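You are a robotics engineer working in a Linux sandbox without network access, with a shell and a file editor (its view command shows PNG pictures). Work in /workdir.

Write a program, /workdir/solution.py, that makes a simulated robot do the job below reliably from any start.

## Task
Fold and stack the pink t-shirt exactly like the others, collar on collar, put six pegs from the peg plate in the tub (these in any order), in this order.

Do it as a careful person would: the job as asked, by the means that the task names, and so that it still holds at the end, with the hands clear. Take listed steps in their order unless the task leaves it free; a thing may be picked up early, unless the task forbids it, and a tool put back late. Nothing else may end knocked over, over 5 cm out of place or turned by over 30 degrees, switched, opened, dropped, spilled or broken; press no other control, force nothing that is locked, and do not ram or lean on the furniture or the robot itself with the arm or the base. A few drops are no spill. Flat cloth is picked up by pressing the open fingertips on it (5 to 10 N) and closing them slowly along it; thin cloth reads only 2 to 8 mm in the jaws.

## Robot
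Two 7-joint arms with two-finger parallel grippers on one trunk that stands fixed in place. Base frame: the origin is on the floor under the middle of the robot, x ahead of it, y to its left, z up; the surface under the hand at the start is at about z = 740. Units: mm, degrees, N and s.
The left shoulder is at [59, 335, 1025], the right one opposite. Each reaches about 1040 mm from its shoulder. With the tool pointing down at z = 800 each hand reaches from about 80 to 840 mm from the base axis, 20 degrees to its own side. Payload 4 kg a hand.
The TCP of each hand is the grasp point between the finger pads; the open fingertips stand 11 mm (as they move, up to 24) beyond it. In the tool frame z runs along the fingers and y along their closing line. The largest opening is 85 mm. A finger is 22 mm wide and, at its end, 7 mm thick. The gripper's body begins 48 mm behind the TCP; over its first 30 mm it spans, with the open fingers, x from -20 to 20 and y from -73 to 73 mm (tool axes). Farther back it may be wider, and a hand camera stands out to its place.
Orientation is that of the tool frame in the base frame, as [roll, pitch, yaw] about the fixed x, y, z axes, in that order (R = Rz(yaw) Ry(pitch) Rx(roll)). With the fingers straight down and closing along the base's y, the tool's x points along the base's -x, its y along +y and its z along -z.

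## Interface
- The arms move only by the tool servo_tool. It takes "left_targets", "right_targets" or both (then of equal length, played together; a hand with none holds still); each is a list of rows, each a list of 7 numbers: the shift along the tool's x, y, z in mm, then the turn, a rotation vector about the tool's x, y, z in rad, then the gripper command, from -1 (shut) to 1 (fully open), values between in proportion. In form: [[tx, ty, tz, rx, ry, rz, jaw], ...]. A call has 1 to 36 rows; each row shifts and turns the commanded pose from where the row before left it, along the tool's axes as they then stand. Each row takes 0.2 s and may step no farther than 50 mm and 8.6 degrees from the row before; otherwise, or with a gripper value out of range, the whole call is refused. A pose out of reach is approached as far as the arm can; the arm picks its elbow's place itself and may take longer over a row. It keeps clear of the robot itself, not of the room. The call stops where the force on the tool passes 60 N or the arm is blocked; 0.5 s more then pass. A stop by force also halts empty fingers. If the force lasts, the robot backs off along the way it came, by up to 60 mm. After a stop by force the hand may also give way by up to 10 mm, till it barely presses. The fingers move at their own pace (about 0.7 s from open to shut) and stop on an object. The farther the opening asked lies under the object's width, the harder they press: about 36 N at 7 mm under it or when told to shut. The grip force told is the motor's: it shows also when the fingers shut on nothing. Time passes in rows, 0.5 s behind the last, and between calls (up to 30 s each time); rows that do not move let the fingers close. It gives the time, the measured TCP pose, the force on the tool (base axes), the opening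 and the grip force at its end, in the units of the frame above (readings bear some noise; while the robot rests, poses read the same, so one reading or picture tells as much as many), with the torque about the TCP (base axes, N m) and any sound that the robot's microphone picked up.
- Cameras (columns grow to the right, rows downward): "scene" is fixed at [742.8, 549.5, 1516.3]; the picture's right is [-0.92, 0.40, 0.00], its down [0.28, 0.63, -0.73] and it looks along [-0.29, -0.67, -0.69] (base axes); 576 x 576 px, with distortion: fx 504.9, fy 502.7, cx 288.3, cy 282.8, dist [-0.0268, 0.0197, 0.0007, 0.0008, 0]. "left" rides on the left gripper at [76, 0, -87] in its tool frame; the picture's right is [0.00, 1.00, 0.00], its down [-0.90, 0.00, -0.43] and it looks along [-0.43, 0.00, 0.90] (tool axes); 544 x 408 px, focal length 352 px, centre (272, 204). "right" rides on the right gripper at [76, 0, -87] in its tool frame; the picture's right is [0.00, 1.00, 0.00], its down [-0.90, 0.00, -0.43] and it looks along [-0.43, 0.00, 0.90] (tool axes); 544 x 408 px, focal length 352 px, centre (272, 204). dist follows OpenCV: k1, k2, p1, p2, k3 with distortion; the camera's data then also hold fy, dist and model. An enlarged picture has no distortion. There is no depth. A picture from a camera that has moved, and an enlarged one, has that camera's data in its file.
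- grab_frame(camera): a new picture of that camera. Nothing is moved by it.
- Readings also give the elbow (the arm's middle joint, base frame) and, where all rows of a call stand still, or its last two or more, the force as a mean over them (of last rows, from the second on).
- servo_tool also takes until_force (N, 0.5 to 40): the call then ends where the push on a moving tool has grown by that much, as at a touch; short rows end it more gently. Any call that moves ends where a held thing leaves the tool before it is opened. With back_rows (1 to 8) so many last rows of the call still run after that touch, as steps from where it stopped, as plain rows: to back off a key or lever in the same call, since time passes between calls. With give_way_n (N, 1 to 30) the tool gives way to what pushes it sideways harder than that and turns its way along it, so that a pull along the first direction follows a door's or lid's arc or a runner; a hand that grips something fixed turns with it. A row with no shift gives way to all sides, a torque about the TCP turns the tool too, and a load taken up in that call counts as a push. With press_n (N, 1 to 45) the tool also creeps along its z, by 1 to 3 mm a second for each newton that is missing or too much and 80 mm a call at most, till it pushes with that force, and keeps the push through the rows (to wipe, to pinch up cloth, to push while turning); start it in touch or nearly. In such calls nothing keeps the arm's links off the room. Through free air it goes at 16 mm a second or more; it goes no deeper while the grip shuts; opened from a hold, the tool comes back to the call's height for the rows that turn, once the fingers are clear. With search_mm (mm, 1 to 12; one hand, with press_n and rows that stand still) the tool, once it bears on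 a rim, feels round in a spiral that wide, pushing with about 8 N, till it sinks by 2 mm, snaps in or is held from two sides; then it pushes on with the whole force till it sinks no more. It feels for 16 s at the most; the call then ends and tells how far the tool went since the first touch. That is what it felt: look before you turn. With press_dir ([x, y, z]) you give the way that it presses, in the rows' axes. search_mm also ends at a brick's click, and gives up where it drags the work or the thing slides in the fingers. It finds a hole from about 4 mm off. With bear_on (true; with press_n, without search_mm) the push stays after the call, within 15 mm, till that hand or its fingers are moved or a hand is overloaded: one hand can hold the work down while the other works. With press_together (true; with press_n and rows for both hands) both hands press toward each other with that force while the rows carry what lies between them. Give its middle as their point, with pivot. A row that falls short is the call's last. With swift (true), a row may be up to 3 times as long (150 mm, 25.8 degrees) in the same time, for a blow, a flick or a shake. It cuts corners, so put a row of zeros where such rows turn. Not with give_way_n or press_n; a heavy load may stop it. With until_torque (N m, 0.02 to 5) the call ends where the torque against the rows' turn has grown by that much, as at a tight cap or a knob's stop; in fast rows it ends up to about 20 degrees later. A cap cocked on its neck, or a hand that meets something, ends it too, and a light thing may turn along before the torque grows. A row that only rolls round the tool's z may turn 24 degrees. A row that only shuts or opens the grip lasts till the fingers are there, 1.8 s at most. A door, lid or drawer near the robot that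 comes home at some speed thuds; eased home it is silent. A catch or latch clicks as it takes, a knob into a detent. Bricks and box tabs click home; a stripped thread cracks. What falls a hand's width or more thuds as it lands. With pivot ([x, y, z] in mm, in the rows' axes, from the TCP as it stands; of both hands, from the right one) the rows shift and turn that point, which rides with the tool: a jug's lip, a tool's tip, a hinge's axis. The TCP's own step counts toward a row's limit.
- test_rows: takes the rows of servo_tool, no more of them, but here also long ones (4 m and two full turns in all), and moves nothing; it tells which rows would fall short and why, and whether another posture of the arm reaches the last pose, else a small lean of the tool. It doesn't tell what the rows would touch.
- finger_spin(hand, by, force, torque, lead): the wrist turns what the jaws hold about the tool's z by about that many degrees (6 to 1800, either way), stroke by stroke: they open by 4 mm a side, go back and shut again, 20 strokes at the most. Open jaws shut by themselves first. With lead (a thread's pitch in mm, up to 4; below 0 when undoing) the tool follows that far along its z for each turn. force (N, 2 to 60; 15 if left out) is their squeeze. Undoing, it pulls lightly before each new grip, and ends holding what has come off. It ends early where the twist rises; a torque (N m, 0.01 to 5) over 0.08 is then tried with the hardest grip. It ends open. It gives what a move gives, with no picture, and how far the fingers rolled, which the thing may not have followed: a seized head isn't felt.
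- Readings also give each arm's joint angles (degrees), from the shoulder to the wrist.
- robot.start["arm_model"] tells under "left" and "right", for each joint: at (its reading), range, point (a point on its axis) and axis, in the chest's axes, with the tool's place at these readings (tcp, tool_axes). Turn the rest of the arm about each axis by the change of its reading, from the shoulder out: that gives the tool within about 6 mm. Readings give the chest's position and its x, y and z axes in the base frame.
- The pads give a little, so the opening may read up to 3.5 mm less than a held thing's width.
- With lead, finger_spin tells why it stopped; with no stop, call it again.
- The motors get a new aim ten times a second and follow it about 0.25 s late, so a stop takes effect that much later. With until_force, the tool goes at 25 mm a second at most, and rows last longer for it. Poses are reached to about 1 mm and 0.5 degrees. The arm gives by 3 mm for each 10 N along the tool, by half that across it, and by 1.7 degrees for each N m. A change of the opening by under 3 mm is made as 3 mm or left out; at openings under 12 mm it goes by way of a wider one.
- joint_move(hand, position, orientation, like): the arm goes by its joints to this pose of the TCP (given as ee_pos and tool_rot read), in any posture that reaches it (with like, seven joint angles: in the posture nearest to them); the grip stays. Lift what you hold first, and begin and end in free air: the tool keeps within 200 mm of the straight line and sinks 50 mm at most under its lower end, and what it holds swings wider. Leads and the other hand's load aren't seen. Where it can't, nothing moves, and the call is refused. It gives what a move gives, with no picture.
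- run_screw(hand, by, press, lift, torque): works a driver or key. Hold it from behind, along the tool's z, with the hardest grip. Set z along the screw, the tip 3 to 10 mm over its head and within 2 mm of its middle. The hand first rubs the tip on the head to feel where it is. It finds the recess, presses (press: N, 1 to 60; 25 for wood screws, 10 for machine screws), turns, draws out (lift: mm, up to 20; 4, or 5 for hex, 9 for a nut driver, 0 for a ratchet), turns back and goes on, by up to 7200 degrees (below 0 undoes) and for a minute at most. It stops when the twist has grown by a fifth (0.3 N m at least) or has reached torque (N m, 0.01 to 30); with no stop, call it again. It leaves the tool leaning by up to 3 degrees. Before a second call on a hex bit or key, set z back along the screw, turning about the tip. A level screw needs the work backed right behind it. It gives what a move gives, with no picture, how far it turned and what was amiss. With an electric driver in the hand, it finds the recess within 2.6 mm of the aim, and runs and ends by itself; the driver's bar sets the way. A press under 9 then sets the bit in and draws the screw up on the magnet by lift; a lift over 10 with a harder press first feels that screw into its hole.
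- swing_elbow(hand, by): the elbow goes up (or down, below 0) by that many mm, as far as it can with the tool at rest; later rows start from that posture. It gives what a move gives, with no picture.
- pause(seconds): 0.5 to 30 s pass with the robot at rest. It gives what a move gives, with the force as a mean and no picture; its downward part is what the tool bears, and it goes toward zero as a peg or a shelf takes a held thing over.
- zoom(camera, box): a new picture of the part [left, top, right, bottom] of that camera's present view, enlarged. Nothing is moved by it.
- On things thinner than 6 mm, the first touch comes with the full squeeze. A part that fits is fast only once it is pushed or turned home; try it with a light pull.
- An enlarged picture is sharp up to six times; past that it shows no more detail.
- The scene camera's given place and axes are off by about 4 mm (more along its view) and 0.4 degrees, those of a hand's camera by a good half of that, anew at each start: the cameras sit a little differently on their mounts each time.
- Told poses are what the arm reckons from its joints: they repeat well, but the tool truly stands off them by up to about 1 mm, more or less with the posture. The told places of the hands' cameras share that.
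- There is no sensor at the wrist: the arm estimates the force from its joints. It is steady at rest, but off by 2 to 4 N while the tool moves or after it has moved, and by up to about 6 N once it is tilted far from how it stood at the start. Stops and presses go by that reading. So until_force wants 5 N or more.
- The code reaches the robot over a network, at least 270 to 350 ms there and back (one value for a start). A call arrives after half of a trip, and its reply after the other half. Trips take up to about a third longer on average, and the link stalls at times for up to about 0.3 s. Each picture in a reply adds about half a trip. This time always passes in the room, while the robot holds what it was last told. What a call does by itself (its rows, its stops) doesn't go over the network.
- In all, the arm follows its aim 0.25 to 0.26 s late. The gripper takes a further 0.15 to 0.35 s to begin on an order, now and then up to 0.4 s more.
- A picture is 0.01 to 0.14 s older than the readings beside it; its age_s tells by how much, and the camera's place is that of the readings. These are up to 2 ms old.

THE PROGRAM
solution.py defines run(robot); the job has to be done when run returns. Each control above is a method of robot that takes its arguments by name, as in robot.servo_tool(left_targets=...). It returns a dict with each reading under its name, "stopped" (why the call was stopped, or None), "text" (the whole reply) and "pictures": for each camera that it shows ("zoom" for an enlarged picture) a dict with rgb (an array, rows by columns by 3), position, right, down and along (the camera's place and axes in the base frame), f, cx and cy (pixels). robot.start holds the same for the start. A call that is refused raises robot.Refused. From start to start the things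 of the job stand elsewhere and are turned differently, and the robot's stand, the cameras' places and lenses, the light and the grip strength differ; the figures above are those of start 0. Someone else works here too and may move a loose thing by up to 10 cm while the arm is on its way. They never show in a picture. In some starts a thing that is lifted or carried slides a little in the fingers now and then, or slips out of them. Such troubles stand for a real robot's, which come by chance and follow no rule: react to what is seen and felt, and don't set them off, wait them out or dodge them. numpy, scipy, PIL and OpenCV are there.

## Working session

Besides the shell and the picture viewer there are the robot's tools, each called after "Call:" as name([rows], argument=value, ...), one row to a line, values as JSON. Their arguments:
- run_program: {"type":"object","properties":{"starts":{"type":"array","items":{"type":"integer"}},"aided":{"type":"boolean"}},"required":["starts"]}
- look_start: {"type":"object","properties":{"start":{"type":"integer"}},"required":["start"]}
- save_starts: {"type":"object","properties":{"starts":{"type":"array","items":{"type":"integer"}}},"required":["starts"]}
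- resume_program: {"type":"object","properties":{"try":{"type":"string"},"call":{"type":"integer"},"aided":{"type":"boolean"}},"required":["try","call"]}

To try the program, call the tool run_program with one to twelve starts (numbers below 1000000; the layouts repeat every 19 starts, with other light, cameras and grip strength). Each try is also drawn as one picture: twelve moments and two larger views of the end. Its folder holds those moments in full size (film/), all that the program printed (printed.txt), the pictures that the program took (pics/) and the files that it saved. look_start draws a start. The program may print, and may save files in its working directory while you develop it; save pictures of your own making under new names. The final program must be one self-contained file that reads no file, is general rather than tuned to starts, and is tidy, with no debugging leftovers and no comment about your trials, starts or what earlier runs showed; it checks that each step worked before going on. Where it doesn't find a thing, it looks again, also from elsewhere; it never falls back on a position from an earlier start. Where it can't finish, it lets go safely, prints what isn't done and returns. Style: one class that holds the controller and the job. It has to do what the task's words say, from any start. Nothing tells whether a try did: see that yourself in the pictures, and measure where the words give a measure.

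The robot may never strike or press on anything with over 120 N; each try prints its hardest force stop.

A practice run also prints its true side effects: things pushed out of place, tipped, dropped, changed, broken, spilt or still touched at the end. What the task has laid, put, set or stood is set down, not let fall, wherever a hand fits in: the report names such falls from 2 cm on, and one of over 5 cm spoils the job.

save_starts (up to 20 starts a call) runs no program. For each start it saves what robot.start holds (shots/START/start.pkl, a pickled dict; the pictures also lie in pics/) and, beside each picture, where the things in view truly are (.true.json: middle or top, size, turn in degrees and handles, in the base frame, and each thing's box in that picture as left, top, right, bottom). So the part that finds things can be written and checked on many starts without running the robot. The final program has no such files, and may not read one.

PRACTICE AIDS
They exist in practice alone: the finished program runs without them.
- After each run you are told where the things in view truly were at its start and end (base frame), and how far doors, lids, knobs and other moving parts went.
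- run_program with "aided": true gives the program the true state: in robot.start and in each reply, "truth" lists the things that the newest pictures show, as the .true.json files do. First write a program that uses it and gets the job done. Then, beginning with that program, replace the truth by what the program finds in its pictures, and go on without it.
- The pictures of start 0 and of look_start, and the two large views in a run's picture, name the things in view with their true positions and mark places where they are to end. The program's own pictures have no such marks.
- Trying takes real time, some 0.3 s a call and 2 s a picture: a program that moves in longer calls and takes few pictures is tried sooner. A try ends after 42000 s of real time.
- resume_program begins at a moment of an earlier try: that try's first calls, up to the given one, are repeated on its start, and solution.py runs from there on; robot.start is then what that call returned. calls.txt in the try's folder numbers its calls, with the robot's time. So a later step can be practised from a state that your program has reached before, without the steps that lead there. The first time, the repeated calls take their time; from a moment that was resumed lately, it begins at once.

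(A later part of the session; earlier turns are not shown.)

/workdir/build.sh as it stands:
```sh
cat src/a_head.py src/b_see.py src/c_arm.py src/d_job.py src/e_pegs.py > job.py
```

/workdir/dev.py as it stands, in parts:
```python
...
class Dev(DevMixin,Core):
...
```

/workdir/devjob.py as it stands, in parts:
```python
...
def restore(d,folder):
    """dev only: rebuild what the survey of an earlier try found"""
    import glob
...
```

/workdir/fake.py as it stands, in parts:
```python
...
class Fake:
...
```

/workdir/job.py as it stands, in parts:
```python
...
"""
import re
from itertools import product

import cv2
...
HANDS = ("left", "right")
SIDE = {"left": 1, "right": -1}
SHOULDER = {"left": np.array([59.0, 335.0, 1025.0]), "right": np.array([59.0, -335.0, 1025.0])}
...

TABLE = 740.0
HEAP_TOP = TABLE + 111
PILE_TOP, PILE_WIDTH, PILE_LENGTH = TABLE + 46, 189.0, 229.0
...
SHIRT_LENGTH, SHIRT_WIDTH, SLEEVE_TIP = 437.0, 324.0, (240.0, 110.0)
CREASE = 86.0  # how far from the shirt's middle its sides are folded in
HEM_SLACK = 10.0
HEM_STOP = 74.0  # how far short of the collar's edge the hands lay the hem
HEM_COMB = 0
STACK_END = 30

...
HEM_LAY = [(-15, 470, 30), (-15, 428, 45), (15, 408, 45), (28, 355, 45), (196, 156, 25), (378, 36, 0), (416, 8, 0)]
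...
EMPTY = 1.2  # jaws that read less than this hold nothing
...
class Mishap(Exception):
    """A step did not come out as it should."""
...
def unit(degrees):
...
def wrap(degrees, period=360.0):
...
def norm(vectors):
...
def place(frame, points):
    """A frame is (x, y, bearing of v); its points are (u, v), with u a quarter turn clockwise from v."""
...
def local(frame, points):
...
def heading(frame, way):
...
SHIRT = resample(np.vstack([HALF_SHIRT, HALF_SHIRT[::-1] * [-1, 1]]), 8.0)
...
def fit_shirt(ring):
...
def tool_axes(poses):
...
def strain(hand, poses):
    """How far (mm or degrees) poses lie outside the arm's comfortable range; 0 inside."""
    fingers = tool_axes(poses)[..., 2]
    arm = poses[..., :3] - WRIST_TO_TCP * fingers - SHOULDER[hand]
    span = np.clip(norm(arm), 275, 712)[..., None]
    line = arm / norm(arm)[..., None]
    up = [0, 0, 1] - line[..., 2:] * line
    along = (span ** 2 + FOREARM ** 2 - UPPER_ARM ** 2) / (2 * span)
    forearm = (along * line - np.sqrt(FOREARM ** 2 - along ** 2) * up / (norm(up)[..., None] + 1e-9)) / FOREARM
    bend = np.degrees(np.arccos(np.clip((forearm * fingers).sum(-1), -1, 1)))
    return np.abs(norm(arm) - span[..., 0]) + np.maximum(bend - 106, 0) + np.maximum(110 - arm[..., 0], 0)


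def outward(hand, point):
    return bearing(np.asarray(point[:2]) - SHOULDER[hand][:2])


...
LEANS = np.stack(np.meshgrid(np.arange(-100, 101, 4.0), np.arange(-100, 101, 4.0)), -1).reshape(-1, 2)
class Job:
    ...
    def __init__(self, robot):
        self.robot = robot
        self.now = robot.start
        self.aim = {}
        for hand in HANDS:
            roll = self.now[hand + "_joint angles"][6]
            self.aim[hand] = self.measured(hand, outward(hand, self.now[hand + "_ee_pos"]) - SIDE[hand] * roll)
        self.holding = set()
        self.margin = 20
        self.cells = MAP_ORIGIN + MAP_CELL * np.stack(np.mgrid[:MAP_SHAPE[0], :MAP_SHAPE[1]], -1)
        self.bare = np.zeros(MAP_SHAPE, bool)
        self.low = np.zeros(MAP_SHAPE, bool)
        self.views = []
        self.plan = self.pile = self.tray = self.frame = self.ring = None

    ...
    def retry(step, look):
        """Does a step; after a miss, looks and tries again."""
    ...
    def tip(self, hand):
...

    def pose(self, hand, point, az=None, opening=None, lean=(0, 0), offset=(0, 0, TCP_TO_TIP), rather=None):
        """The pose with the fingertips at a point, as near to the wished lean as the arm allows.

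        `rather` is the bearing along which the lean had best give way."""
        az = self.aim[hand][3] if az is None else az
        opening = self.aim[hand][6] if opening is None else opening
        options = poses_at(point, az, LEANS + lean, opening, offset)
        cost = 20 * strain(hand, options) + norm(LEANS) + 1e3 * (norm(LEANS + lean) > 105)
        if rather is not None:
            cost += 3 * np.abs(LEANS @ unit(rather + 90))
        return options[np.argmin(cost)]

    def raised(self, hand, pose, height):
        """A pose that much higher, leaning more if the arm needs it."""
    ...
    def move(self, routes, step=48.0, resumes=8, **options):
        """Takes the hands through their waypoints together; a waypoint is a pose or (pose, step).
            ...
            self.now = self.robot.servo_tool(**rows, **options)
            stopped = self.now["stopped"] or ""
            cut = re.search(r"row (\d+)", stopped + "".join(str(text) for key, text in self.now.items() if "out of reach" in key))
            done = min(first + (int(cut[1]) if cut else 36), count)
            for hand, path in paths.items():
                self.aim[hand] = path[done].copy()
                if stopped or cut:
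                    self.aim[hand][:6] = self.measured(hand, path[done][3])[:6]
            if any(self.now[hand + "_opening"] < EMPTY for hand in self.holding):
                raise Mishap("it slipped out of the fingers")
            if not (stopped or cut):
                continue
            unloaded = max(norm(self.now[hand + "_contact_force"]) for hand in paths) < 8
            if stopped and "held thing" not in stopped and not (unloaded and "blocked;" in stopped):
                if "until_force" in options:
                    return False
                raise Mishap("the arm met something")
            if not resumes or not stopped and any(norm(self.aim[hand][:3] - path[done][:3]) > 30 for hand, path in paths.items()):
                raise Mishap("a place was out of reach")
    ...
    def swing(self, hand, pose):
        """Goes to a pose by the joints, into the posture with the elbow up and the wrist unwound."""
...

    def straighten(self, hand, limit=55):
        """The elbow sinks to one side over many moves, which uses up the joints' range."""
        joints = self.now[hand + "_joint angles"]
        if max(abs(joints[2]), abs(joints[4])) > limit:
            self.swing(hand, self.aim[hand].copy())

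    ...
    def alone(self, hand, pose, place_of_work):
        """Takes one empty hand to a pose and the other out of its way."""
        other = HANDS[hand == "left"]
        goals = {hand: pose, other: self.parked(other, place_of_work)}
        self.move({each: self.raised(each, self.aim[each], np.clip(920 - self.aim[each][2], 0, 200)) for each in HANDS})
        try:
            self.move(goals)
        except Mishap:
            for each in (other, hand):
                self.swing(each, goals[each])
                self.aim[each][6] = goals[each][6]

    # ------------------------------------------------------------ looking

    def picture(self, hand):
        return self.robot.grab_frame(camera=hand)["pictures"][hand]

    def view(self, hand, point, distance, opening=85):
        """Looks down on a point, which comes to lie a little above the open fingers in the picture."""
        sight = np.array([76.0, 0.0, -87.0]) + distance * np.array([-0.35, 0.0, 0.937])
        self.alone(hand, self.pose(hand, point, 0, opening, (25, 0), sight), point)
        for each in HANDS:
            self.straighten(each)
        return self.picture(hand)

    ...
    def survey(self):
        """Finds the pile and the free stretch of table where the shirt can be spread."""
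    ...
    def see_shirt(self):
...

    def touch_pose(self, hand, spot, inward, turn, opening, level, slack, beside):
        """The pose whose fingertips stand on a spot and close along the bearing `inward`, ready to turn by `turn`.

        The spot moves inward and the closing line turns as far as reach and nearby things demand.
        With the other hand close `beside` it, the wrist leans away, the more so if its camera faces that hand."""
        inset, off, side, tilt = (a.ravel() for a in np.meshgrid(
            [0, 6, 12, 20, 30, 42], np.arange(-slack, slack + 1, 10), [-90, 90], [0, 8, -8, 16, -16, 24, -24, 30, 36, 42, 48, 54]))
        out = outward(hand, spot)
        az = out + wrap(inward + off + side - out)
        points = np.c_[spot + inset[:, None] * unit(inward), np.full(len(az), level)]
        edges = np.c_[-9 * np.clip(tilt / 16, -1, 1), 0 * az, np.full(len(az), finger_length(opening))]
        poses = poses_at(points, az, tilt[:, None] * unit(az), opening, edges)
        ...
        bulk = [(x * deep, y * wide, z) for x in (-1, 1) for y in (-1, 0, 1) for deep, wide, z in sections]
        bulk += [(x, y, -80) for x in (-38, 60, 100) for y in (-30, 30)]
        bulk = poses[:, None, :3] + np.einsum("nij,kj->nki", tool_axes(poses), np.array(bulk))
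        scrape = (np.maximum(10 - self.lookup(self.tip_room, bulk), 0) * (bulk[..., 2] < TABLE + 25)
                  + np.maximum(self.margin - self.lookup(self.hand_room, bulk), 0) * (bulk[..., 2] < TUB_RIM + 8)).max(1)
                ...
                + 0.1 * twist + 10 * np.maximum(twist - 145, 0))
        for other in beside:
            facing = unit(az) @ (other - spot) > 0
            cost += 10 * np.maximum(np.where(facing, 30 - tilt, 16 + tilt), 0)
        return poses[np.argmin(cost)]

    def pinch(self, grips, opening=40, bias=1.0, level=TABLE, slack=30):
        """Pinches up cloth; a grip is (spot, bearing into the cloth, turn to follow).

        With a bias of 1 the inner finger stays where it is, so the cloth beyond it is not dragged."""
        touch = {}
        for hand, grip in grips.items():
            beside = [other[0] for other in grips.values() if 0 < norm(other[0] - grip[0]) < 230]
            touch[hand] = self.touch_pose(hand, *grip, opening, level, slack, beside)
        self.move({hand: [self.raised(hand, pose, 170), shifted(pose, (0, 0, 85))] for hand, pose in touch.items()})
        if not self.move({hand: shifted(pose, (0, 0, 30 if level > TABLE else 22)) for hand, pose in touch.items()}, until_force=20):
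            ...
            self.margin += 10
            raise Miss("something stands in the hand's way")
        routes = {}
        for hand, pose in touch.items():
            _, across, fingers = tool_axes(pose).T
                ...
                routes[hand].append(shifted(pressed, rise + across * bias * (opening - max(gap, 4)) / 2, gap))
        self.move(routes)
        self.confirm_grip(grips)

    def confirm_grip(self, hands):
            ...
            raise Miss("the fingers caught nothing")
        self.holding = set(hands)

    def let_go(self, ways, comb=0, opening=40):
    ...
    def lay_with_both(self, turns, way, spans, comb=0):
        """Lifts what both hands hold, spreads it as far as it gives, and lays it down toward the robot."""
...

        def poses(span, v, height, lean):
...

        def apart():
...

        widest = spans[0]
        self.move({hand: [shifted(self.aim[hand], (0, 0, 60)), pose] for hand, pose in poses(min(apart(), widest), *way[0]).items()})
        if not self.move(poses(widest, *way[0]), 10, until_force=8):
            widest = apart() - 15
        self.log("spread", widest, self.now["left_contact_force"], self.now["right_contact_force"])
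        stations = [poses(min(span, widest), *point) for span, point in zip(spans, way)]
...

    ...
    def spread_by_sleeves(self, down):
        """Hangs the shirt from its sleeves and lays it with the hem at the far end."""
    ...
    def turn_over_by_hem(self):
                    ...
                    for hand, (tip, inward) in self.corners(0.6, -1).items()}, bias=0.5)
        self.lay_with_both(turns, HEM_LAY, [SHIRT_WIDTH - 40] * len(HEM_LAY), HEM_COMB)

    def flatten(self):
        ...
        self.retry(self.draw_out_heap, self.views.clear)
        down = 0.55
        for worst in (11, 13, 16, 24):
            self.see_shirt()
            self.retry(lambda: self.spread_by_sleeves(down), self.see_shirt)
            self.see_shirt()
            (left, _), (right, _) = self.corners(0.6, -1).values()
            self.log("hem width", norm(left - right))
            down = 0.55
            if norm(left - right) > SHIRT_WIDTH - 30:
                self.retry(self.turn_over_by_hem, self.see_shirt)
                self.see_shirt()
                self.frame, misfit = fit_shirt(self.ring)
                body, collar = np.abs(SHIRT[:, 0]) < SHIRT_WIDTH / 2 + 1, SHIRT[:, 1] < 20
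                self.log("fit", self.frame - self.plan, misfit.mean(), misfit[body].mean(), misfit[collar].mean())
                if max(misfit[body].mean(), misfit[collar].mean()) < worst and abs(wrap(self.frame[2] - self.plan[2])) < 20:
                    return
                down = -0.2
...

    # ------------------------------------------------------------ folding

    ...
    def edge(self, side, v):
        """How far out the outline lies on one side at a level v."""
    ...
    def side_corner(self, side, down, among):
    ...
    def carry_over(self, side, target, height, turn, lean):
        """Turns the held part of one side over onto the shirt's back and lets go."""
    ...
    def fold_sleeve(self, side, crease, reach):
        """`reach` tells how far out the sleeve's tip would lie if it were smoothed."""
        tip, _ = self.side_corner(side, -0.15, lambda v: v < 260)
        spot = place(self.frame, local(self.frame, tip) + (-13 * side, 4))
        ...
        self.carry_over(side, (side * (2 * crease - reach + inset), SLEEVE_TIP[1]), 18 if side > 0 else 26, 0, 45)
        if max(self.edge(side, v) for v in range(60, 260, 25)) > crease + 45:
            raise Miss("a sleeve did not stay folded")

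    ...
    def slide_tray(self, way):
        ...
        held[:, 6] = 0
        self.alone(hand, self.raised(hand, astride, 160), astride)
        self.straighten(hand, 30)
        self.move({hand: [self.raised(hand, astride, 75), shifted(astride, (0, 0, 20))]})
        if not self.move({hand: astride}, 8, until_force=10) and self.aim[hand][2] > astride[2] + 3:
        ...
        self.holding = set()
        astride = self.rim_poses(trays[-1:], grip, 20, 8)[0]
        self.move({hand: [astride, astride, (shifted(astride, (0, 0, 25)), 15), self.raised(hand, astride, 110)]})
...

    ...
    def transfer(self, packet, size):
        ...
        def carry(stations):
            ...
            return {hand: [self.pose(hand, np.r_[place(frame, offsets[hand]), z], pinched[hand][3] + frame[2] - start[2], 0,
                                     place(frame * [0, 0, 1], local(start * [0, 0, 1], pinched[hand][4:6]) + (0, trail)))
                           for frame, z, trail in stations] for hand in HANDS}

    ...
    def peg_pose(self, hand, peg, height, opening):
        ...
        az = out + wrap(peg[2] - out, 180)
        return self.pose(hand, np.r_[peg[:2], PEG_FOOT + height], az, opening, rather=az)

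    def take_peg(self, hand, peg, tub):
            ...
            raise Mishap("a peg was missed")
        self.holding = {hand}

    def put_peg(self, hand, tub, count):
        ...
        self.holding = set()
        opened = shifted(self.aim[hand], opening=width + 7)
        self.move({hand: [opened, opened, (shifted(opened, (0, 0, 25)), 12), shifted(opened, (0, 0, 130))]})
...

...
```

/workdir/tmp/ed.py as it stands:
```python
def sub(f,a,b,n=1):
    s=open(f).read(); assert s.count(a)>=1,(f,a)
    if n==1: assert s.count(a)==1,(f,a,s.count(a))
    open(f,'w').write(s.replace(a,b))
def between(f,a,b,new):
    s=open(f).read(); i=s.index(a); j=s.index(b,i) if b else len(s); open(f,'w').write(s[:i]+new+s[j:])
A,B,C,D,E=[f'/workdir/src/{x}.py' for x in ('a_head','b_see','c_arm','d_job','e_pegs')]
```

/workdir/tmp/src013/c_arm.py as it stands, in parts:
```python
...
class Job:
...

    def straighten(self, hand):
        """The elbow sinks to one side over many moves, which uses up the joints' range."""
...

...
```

```bash
cd /workdir; grep -B1 "held thing" runs/*/log.txt | cut -c6-230 | sed 's/  */ /g'; grep -il "slip\|someone\|moved by" runs/*/calls.txt runs/*/printed.txt | head; sed -n 1,12p runs/019_start215/calls.txt | cut -c1-200
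```

```text
007_start38/log.txt- 1575 t 131.9 fpinch |l 429 261 1152 F -2 0 0 o84.8 |r 575 -548 766 F 2 3 9 o0.0 |C 267 -427 750, 319 -336 753, 613 -380 762, 572 -569 742, 689 -332 742 open0.63 
007_start38/log.txt: 1592 t 133.4 fold |l 429 261 1152 F -2 0 0 o84.8 |r 581 -498 831 F 1 -1 0 o0.0 |C 267 -427 750, 319 -336 753, 613 -379 762, 574 -566 744, 690 -332 742 open0.62 stopped in row 3 (right hand): the held 

008_start133/log.txt-az 48.27786866436922 118.00000000000001
008_start133/log.txt: 1786 t 144.1 carry |l 432 260 1149 F 0 -2 -1 o85.1 |r 488 -549 860 F 0 1 -1 o0.0 stopped in row 3 (right hand): the held thing left the tool; the commanded pose is now the measured one

008_start171/log.txt-az 86.17440901526709 -62.0
008_start171/log.txt: 2583 t 155.3 carry |l 428 260 1152 F -1 -2 0 o84.8 |r 576 -332 899 F -2 1 0 o0.0 stopped in row 4 (right hand): the held thing left the tool; the commanded pose is now the measured one

008_start38/log.txt- 1940 t 142.4 phc |l 433 262 1152 F -1 2 1 o85.2 |r 539 -588 768 F 4 -2 12 o28.7 
008_start38/log.txt: 1994 t 144.1 fhc |l 433 261 1152 F -1 1 0 o85.2 |r 525 -639 821 F 1 1 1 o0.0 stopped in row 5 (right hand): the held thing left the tool; the commanded pose is now the measured one

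008_start6/log.txt- 1268 t 78.8 psl |l 430 260 1153 F 1 -1 0 o85.3 |r 707 -258 768 F 1 3 10 o6.4 
008_start6/log.txt: 1293 t 80.0 fsl |l 431 260 1153 F 1 0 0 o85.3 |r 703 -281 795 F 0 -1 -1 o5.2 stopped in row 3 (right hand): the held thing left the tool; the commanded pose is now the measured one

013_start5/log.txt- 58 2012 t165.9 se fold_in_h.pinch |l 305 61 831 F 1 23 -18 o40.3 J 11 -52 43 38 |r 302 -84 847 F 0 -23 18 o40.8 J -4 -66 48 34 
013_start5/log.txt: 59 2048 t168.8 se fold_in_h.pinch |l 300 59 768 F -3 1 12 o2.3 J 19 -42 53 30 |r 307 -79 769 F -1 -3 3 o2.3 J 4 -51 65 23 stopped in row 10 (left hand): the held thing left the tool; the commanded pos

014_start17/log.txt-> strain [0.00 0.00 0.00 0.00 0.00 0.00]
014_start17/log.txt: 20 109 t 52.9 se |r 395 -649 776 F 0 0 1 o0.0 J -62 -13 -34 173 stopped in row 27 (right hand): the held thing left the tool; the commanded pose is now the measured

017_start190/log.txt- 27 927 t 78.1 se retry.spread_by.pinch |l 491 -196 785 F 2 0 1 o40.0 J 35 -24 7 -100 |r 504 -387 786 F 2 0 0 o39.6 J -6 8 -10 -5 
017_start190/log.txt: 28 1062 t 81.6 se retry.spread_by.pinch |l 501 -203 771 F 2 -1 4 o2.5 J 36 -24 7 -99 |r 510 -377 770 F -1 0 -2 o4.0 J -5 7 -11 -6 stopped in row 9 (left hand): the held thing left the tool; the commanded

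019_start215/log.txt-> spread 284 [-0.80 -6 -0.10] [-0.60 7 1.20]
019_start215/log.txt: 46 2279 t123.7 se turn_over.lay_with_ |l 481 -344 827 F 2 2 0 o0.0 J 54 -26 34 56 |r 522 -631 830 F 1 1 1 o2.9 J -8 49 -48 14 stopped in row 17 (left hand): the held thing left the tool; the commanded p
1 7.3 s joint_move
2 13.9 s joint_move
3 14.2 s grab_frame
4 14.8 s grab_frame
5 16.1 s servo_tool
6 17.9 s servo_tool
7 18.3 s grab_frame
8 19.6 s servo_tool
9 21.9 s servo_tool
10 22.2 s grab_frame
11 23.6 s servo_tool
12 25.8 s servo_tool
```

```bash
cd /workdir; cp -r src tmp/src019; cat > tmp/e1.py <<'EOF'
exec(open('/workdir/tmp/ed.py').read())
sub(A,'''CREASE = 86.0  # how far from the shirt's middle its sides are folded in
HEM_SLACK = 10.0
''','''CREASE = 88.0  # how far from the shirt's middle its sides are folded in
HEM_SLACK = -4.0
SLEEVE_PULL = 22.0
''')
sub(A,'STACK_END = 30','STACK_END = 33')
# --- arm
sub(C,'''        self.holding = set()
        self.margin''','''        self.margin''')
sub(C,'''            if any(self.now[hand + "_opening"] < EMPTY for hand in self.holding):
                raise Mishap("it slipped out of the fingers")
''','')
sub(C,'def straighten(self, hand, limit=55):','def straighten(self, hand):')
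sub(C,'''        if max(abs(joints[2]), abs(joints[4])) > limit:''','''        if max(abs(joints[2]), abs(joints[4])) > 35:''')
between(C,'''        self.move({each: self.raised(each, self.aim[each], np.clip(920''','''    # ------------------------------------------------------------ looking''','''        with suppress(Mishap):
            self.move({each: self.raised(each, self.aim[each], np.clip(920 - self.aim[each][2], 0, 200)) for each in HANDS}, resumes=0)
        try:
            self.move(goals)
        except Mishap:
            for each in (other, hand):
                self.swing(each, goals[each])
                self.aim[each][6] = goals[each][6]
        for each in HANDS:
            self.straighten(each)

''')
sub(C,'''        for each in HANDS:
            self.straighten(each)
        return self.picture(hand)''','''        return self.picture(hand)''')
sub(A,'import re\n','import re\nfrom contextlib import suppress\n')
# --- cloth
sub(D,'''        self.holding = set(hands)
''','')
sub(D,'''        self.holding = set()
        routes = {}
''','''        routes = {}
''')
sub(D,'''        self.move(routes)

    def arc(''','''        with suppress(Mishap):
            self.move(routes, resumes=2)

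    def arc(''')
sub(D,'np.where(facing, 30 - tilt, 16 + tilt)','np.where(facing, 30 - tilt, 8 + tilt)')
sub(D,'''        self.lay_with_both(turns, HEM_LAY, [SHIRT_WIDTH - 40] * len(HEM_LAY), HEM_COMB)''',
'''        self.lay_with_both(turns, HEM_LAY, [SHIRT_WIDTH - 40] * len(HEM_LAY), HEM_COMB)''')
sub(D,'''        if not self.move(poses(widest, *way[0]), 10, until_force=8):
            widest = apart() - 15
''','''        if not self.move(poses(widest, *way[0]), 10, until_force=8) or pull() > 3:
            widest = apart() - 2 * pull()
''')
sub(D,'''        widest = spans[0]
''','''        def pull():
            return np.subtract(self.now["right_contact_force"], self.now["left_contact_force"])[:2] @ unit(self.plan[2] - 90) / 2

        widest = spans[0]
''')
between(D,'''        down = 0.55
        for worst in''','''    # ------------------------------------------------------------ folding''','''        down = 0.55
        self.see_shirt()
        for worst in (11, 14, 18, 24):
            self.retry(lambda: self.spread_by_sleeves(down), self.see_shirt)
            self.see_shirt()
            self.retry(self.turn_over_by_hem, self.see_shirt)
            self.see_shirt()
            self.frame, misfit = fit_shirt(self.ring)
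            body, collar = np.abs(SHIRT[:, 0]) < SHIRT_WIDTH / 2 + 1, SHIRT[:, 1] < 20
            self.log("fit", self.frame - self.plan, misfit.mean(), misfit[body].mean(), misfit[collar].mean())
            if max(misfit[body].mean(), misfit[collar].mean()) < worst and abs(wrap(self.frame[2] - self.plan[2])) < 20:
                return
            down = -0.2
        raise Mishap("the shirt would not lie flat")

''')
between(D,'''        tip, _ = self.side_corner(side, -0.15''','''        if max(self.edge(side, v) for v in range(60, 260, 25))''','''        tip = local(self.frame, self.side_corner(side, 0, lambda v: v < 260)[0])
        self.pinch({self.folder: (place(self.frame, tip + (-13 * side, 4)), heading(self.frame, (-side, 0.1)), 0)}, slack=60)
        u, v = local(self.frame, self.tip(self.folder)[:2])
        self.log("sleeve tip", tip, "held", u, v, "line", crease)
        self.carry_over(side, (side * (2 * crease - reach) + tip[0] - u, v - SLEEVE_PULL), 18 if side > 0 else 26, 0, 45)
''')
sub(D,'''        self.alone(hand, self.raised(hand, astride, 160), astride)
        self.straighten(hand, 30)
''','''        self.alone(hand, self.raised(hand, astride, 160), astride)
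''')
sub(D,'''        self.holding = set()
        astride =''','''        astride =''')
sub(E,'''        self.holding = {hand}
''','')
sub(E,'''        self.holding = set()
        opened =''','''        opened =''')
sub(E,'''                    self.holding = set()
''','')
EOF
python3 tmp/e1.py; sh build.sh; grep -n holding job.py; timeout 580 python3 tmp/dry2.py 4 10 6 11 1 2>&1 | cut -c1-420; for s in 4 10; do grep "> half\|> transfer" /tmp/fake_start$s/log.txt; done
```

```text
4 r [644. -52. 188.]  right [-78 90 0 -12] 10 {l[-79 -16 -40] r[-79 -36 0.91]}  right [-78 90 0 -12] 10 ] draw 0 | fold_i.pinch:g75,s11,t66,l54
10 l [668.  68. 172.]  right [78 -90 -12 -12] 16 {l[-88 -33 -55] r[102 -38 52]}  right [78 -90 -12 -12] 16 ] draw 0 |
6 r [ 828. -452.  188.]  right [-78 -90 36 4] 176  right [-78 90 -12 4] 111  right [-78 90 0 -12] 4 {l[-78 -11 -64] r[-78 -28 0.73]}  right [-78 90 0 -12] 4  right [-78 90 -12 4] 111  right [-78 -90 36 4] 176  draw 70 | fold_i.let_go:g76,s13,t67,l62 stack.slide_:g560,s44,t107,l44
11 r [ 740. -500.  196.]  right [-78 -90 0 -12] 3  right [-78 90 -12 4] 158  right [-78 90 0 -12] 3 {l[-78 -24 -54] r[-78 -36 0.68]}  right [-78 90 0 -12] 3  right [-78 90 -12 4] 158  right [-78 -90 0 -12] 3  draw 70 | stack.alone:g83,s0,t151,l60 stack.slide_:g560,s8,t151,l14
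1 r [ 684. -332.  180.]  right [-78 90 0 -12] 11 {l[-88 -6 -55] r[-88 -35 3]}  right [-78 90 0 -12] 11 ] draw 0 | fold_i:g14,s0,t104,l39 fold_i.let_go:g14,s0,t95,l39 stack.alone:g14,s0,t111,l60
> half [[48 414] [-50 407]] [[49 69] [-49 76]] draw 0
> transfer [[65 97] [-69 97]] turn 4
> half [[47 372] [-49 370]] [[48 104] [-48 104]] draw 0
> transfer [[67 98] [-68 98]] turn 11
```

```bash
cd /workdir; cat > tmp/dbg.py <<'EOF'
import sys,os; sys.path.insert(0,'/workdir')
from fake import *; from devjob import *
for st in map(int,sys.argv[1:]):
    os.makedirs(f'/tmp/fake_start{st}',exist_ok=True); os.chdir(f'/tmp/fake_start{st}'); f=Fake(st); d=Dev(f)
    so=sys.stdout; sys.stdout=open('/dev/null','w'); d.survey(); sys.stdout=so
    fr=d.plan+[-6,-4,-1]; sp={h:place(fr,(SIDE[h]*57,421)) for h in HANDS}
    for h,o in zip(HANDS,HANDS[::-1]):
        p=d.touch_pose(h,sp[h],fr[2]+180,0,40,TABLE,10,[sp[o]])
        w=p[:3]-310*tool_axes(p)[:,2]
        print(st,h,sp[h].round(),p.round(),'wrist',w.round(),round(norm(w-SHOULDER[h])),strain(h,p).round())
EOF
python3 tmp/dbg.py 10 4 1 2 7 9 5
```

```text
10 left [255. 186.] [296. 177. 764.  71.  -5. -15.  40.] wrist [ 324.  258. 1062.] 278 0.0
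10 right [237.  74.] [278.  64. 764.  81.   5.  30.  40.] wrist [ 254.  -89. 1032.] 314 0.0
4 left [213. -51.] [213. -47. 764. -93.  -2. -30.  40.] wrist [ 221.  107. 1032.] 280 0.0
4 right [ 227. -164.] [ 237. -175.  760.  107.  -16.   52.   40.] wrist [ 310. -415.  943.] 276 0.0
1 left [ 258. -272.] [ 258. -268.  764.  -91.   -1.  -30.   40.] wrist [ 261. -113. 1032.] 492 0.0
1 right [ 256. -386.] [ 256. -389.  764.   89.    1.   30.   40.] wrist [ 253. -544. 1032.] 285 0.0
2 left [ 266. -248.] [ 266. -244.  764.  -91.   -1.  -30.   40.] wrist [ 269.  -89. 1032.] 473 0.0
2 right [ 264. -362.] [ 264. -368.  763.   89.    1.   36.   40.] wrist [ 261. -550. 1014.] 295 0.0
7 left [282.  -8.] [282.  -4. 764. -91.  -1. -30.  40.] wrist [ 285.  151. 1032.] 292 0.0
7 right [ 280. -122.] [ 280. -120.  763.  -91.    0.    8.   40.] wrist [ 279. -163. 1070.] 283 0.0
9 left [ 274. -216.] [ 274. -212.  764.  -91.   -1.  -30.   40.] wrist [ 277.  -57. 1032.] 449 0.0
9 right [ 272. -330.] [ 272. -336.  763.   89.    1.   36.   40.] wrist [ 269. -518. 1014.] 278 0.0
5 left [322.  32.] [322.  31. 763.  89.  -0.  -8.  40.] wrist [ 323.   74. 1070.] 374 0.0
5 right [320. -82.] [320. -80. 763. -91.   0.   8.  40.] wrist [ 319. -123. 1070.] 338 0.0
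```

```bash
cd /workdir; cat > tmp/e2.py <<'EOF'
exec(open('/workdir/tmp/ed.py').read())
sub(C,'np.clip(norm(arm), 275, 712)','np.clip(norm(arm), 266, 712)')
sub(C,'''def outward(hand, point):''','''def carried(poses, points):
    """Where points of the tool frame are, for each pose."""
    return poses[:, None, :3] + np.einsum("nij,kj->nki", tool_axes(poses), np.asarray(points, float))


def gaps(left, right):
    """The room between the two hands, for each pair of poses."""
    centres, radii = HAND_BALLS[:, :3], HAND_BALLS[:, 3]
    apart = norm(carried(left, centres)[:, None, :, None] - carried(right, centres)[None, :, None])
    return (apart - radii - radii[:, None]).min((2, 3))


def outward(hand, point):''')
sub(A,'''
TABLE = 740.0''','''HAND_BALLS = np.array([(80, 0, -90, 28), (0, 0, -80, 42), (0, 0, -180, 50), (0, 0, -310, 60), (0, 42, -45, 24), (0, -42, -45, 24)])

TABLE = 740.0''')
between(D,'''    def touch_pose(''','''        inset, off, side, tilt''','''    def touch_poses(self, hand, spot, inward, turn, opening, level, slack):
        """The best poses whose fingertips stand on a spot and close along the bearing `inward`, and their costs.

        The spot moves inward and the closing line turns as far as reach, nearby things and a later `turn` demand."""
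''')
sub(D,'[0, 8, -8, 16, -16, 24, -24, 30, 36, 42, 48, 54]','[-32, -24, -16, -8, 0, 8, 16, 24, 30, 36, 42, 48, 54]')
sub(D,'''        bulk += [(x, y, -80) for x in (-38, 60, 100) for y in (-30, 30)]
        bulk = poses[:, None, :3] + np.einsum("nij,kj->nki", tool_axes(poses), np.array(bulk))
''','''        bulk = carried(poses, bulk + [(x, y, -80) for x in (-38, 60, 100) for y in (-30, 30)])
''')
between(D,'''        for other in beside:''','''    def pinch(''','''        best = np.argsort(cost)[:250]
        return poses[best], cost[best]

''')
between(D,'''        touch = {}
''','''        self.move({hand: [self.raised(hand, pose, 170)''','''        poses, costs = zip(*(self.touch_poses(hand, *grip, opening, level, slack) for hand, grip in grips.items()))
        total = costs[0] if len(grips) == 1 else costs[0][:, None] + costs[1] + 5 * np.maximum(24 - gaps(*poses), 0)
        touch = {hand: options[best] for hand, options, best in zip(grips, poses, np.unravel_index(np.argmin(total), total.shape))}
        self.log("touch", {hand: pose[3:6] for hand, pose in touch.items()}, total.min())
''')
EOF
python3 tmp/e2.py; sh build.sh; nproc; (for g in "0 1 2 3 4" "5 6 7 8 9" "10 11 12 13 14" "15 16 17 18"; do timeout 570 python3 tmp/dry2.py $g 2>&1 | sed 's/right \[[^]]*\]//g' | cut -c1-300 & done; wait); for s in $(seq 0 18); do echo $s $(grep "> half\|> touch {l.* r" /tmp/fake_start$s/log.txt | cut -c3-); done
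```

```text
2
15 r [ 788. -196.  180.]   11 {l[-78 -11 -43] r[-78 -34 -7]}   11 ] draw 0 |
16 r [ 708. -228.  180.]   9 {l[-78 -15 -43] r[-78 -34 -7]}   9 ] draw 0 |
17 r [ 796. -300.  188.]   38 {l[-98 10 -55] r[-98 -27 5]}   38 ] draw 0 |
18 r [ 740. -268.  192.]   12 {l[-88 -2 -49] r[-88 -35 -1.19]}   12 ] draw 0 |
5 r [748. -28. 180.]   7 {l[-68 -15 -36] r[-68 -29 -13]}   7 ] draw 0 |
6 r [ 828. -452.  188.]   176   111   4 {l[-78 -11 -64] r[-78 -30 -7]}   4   111   176  draw 70 | fold_i.let_go:g51,s12,t67,l59 stack.slide_:g560,s44,t107,l44
7 r [708. -68. 180.]   8 {l[-68 -22 -32] r[-68 -32 -13]}   8 ] draw 0 |
8 r [ 740. -172.  180.]   10 {l[-69 -19 -36] r[-69 -33 -13]}   10 ] draw 0 |
9 r [ 700. -276.  180.]   12 {l[-78 -11 -47] r[-78 -34 -7]}   12 ] draw 0 |
10 l [668.  68. 172.]   16 {l[-88 -33 -55] r[102 -37 7]}   16 ] draw 0 |
11 r [ 740. -500.  196.]   3   158   3 {l[-78 -24 -54] r[-78 -34 -7]}   3   158   3 ] draw 0 | fold_i.let_go:g84,s8,t55,l68 stack.alone:g81,s0,t151,l68 stack.slide_:g560,s8,t151,l14
12 r [ 684. -316.  180.]   9 {l[-78 -3 -51] r[-78 -34 -7]}   9 ] draw 0 | stack.transf:g7,s0,t85,l51
13 r [ 684. -284.  188.]   13 {l[-89 -3 -49] r[-89 -35 -0.85]}   13 ] draw 0 | stack.transf:g13,s0,t78,l49
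14 r [ 740. -276.  180.]   10 {l[-78 -7 -47] r[-78 -34 -7]}   10 ] draw 0 |
0 r [ 748. -316.  180.]   57 {l[-88 -2 -53] r[-88 -35 -1.11]}   57 ] draw 0 | stack.alone:g22,s0,t143,l53 stack.slide_:g560,s0,t143,l12
1 r [ 684. -332.  180.]   11 {l[-88 -2 -53] r[-88 -35 -1.36]}   11 ] draw 0 | stack.transf:g6,s0,t83,l53
2 r [ 692. -308.  180.]   9 {l[-88 -3 -49] r[-88 -35 -0.92]}   9 ] draw 0 |
3 r [ 748. -292.  184.]   10 {l[-89 -3 -49] r[-89 -35 -0.86]}   10 ] draw 0 |
4 r [644. -52. 188.]   10 {l[-79 -15 -43] r[-79 -34 -7]}   10 ] draw 0 |
0 touch {l[-91 -0.52 -30] r[-91 -0.00 -0.00]} 26 half [[49 412] [-57 412]] [[53 71] [-53 71]] draw 0 touch {l[-91 -0.28 -16] r[-91 -0.00 -0.00]} 20
1 touch {l[-91 -0.14 -8] r[-91 0.56 32]} 30 half [[52 412] [-49 412]] [[51 71] [-51 71]] draw 0 touch {l[-91 -0.28 -16] r[-91 -0.00 -0.00]} 20
2 touch {l[-91 -0.14 -8] r[-91 0.56 32]} 30 half [[52 412] [-49 412]] [[51 71] [-51 71]] draw 0 touch {l[-91 -0.28 -16] r[-91 -0.00 -0.00]} 20
3 touch {l[-87 2 -30] r[-87 0.00 -0.00]} 25 half [[49 412] [-57 412]] [[53 71] [-53 71]] draw 0 touch {l[-87 0.84 -16] r[-87 0.00 -0.00]} 20
4 touch {l[-83 0.97 -8] r[107 -16 52]} 47 half [[52 412] [-50 413]] [[51 71] [-51 70]] draw 0 touch {l[-83 2 -16] r[-83 0.00 -0.00]} 23
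5 touch {l[89 -0.14 -8] r[-91 -0.00 -0.00]} 31 half [[52 412] [-57 412]] [[55 71] [-55 71]] draw 0 touch {l[-91 -0.28 -16] r[-91 -0.00 -0.00]} 26
6 touch {l[-83 4 -30] r[-83 0.00 -0.00]} 22 half [[49 412] [-57 412]] [[53 71] [-53 71]] draw 70 touch {l[-83 7 -54] r[-83 0.00 -0.00]} 36
7 touch {l[-91 -0.52 -30] r[-91 -0.00 -0.00]} 32 half [[49 412] [-57 412]] [[53 71] [-53 71]] draw 0 touch {l[-91 -0.28 -16] r[-91 -0.00 -0.00]} 25
8 touch {l[-91 -0.52 -30] r[-91 -0.00 -0.00]} 30 half [[49 412] [-57 412]] [[53 71] [-53 71]] draw 0 touch {l[-91 -0.28 -16] r[-91 -0.00 -0.00]} 23
9 touch {l[-91 -0.14 -8] r[-81 -5 32]} 38 half [[52 412] [-48 413]] [[50 71] [-50 70]] draw 0 touch {l[-91 -0.28 -16] r[-91 -0.00 -0.00]} 21
10 touch {l[91 -0.00 0.00] r[81 5 30]} 589 half [[59 370] [-49 370]] [[54 104] [-54 104]] draw 0 touch {l[-99 -8 -53] r[91 -0.14 8]} 122
11 touch {l[-75 12 -46] r[-75 0.00 -0.00]} 27 half [[51 412] [-57 412]] [[54 71] [-54 71]] draw 0 touch {l[-75 12 -46] r[-75 0.00 -0.00]} 30
12 touch {l[-91 -0.14 -8] r[-91 0.56 32]} 30 half [[52 412] [-49 412]] [[51 71] [-51 71]] draw 0 touch {l[-91 -0.28 -16] r[-91 -0.00 -0.00]} 20
13 touch {l[-83 0.97 -8] r[-83 -4 32]} 28 half [[52 412] [-49 412]] [[51 71] [-51 71]] draw 0 touch {l[-83 2 -16] r[-83 0.00 -0.00]} 18
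14 touch {l[-91 -0.14 -8] r[-91 0.56 32]} 32 half [[52 412] [-49 412]] [[51 71] [-51 71]] draw 0 touch {l[-91 -0.28 -16] r[-91 -0.00 -0.00]} 21
15 touch {l[-91 -0.52 -30] r[-91 -0.00 -0.00]} 29 half [[49 412] [-57 412]] [[53 71] [-53 71]] draw 0 touch {l[-91 -0.28 -16] r[-91 -0.00 -0.00]} 23
16 touch {l[-91 -0.14 -8] r[-81 -5 32]} 40 half [[52 412] [-48 413]] [[50 71] [-50 70]] draw 0 touch {l[-91 -0.28 -16] r[-91 -0.00 -0.00]} 22
17 touch {l[-83 4 -30] r[-83 0.00 -0.00]} 24 half [[49 412] [-57 412]] [[53 71] [-53 71]] draw 0 touch {l[-83 3 -24] r[-83 0.00 -0.00]} 23
18 touch {l[-79 6 -29] r[-79 0.00 -0.00]} 22 half [[49 412] [-57 412]] [[53 71] [-53 71]] draw 0 touch {l[-79 3 -16] r[-79 0.00 -0.00]} 18
```

```bash
cd /workdir; cat > tmp/e3.py <<'EOF'
exec(open('/workdir/tmp/ed.py').read())
sub(C,'rather=None):','shun=()):')
sub(C,'`rather` is the bearing along which the lean had best give way.','`shun` holds the bearings toward which the lean had better not give way.')
sub(C,'''        if rather is not None:
            cost += 3 * np.abs(LEANS @ unit(rather + 90))
''','''        cost += sum(3 * np.maximum(LEANS @ unit(way), 0) for way in shun)
''')
sub(E,'rather=az)','shun=(az - 90, az + 90))')
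sub(D,'''pinched[hand][4:6]) + (0, trail)))''','''pinched[hand][4:6]) + (0, trail)), shun=[90 * SIDE[hand]])''')
sub(D,'np.maximum(24 - gaps(*poses), 0)','np.maximum(28 - gaps(*poses), 0)')
EOF
python3 tmp/e3.py; sh build.sh; cat > tmp/dbg.py <<'EOF'
import sys,os; sys.path.insert(0,'/workdir')
from fake import *; from devjob import *
for st in map(int,sys.argv[1:]):
    os.makedirs(f'/tmp/fake_start{st}',exist_ok=True); os.chdir(f'/tmp/fake_start{st}'); f=Fake(st); d=Dev(f)
    if st==10: 
        import glob
        restore(d,'019_start219')
    fr=d.plan+[-6,-4,-1]; sp={h:place(fr,(SIDE[h]*57,421)) for h in HANDS}
    P,Cs=zip(*(d.touch_poses(h,sp[h],fr[2]+180,0,40,TABLE,10) for h in HANDS))
    T=Cs[0][:,None]+Cs[1]+5*np.maximum(28-gaps(*P),0); i=np.unravel_index(T.argmin(),T.shape); print(sp,P[0][i[0]].round(),P[1][i[1]].round(),T.min())
EOF
python3 tmp/dbg.py 10; (for g in "1 12 13" "4 10 11"; do timeout 570 python3 tmp/dry2.py $g 2>&1 | sed 's/right \[[^]]*\]//g' | cut -c1-300 & done; wait)
```

```text
{'left': array([213.85884303, 135.6221624 ]), 'right': array([235.6110685 ,  23.71666349])} [214. 137. 763.  91.  -0.   8.  40.] [235.  26. 764. -79.  -3.  16.  40.] 48.59502074853818
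1 r [ 684. -332.  180.]   11 {l[-88 1.34 -49] r[-88 -28 15]}   11 ] draw 0 |
12 r [ 684. -316.  180.]   9 {l[-78 2 -43] r[-78 -27 17]}   9 ] draw 0 |
13 r [ 684. -284.  188.]   13 {l[-89 1.01 -41] r[-89 -24 23]}   13 ] draw 0 |
4 r [644. -52. 188.]   10 {l[-79 -10 -35] r[-79 -31 17]}   10 ] draw 0 |
10 l [668.  68. 172.]   16 {l[-88 -33 -55] r[102 -37 7]}   16 ] draw 0 |
11 r [ 740. -500.  196.]   3   158   3 {l[-78 -24 -54] r[-78 -34 -7]}   3   158   3 ] draw 0 | fold_i.let_go:g84,s8,t55,l68 stack.alone:g81,s0,t151,l68 stack.slide_:g560,s8,t151,l14
```

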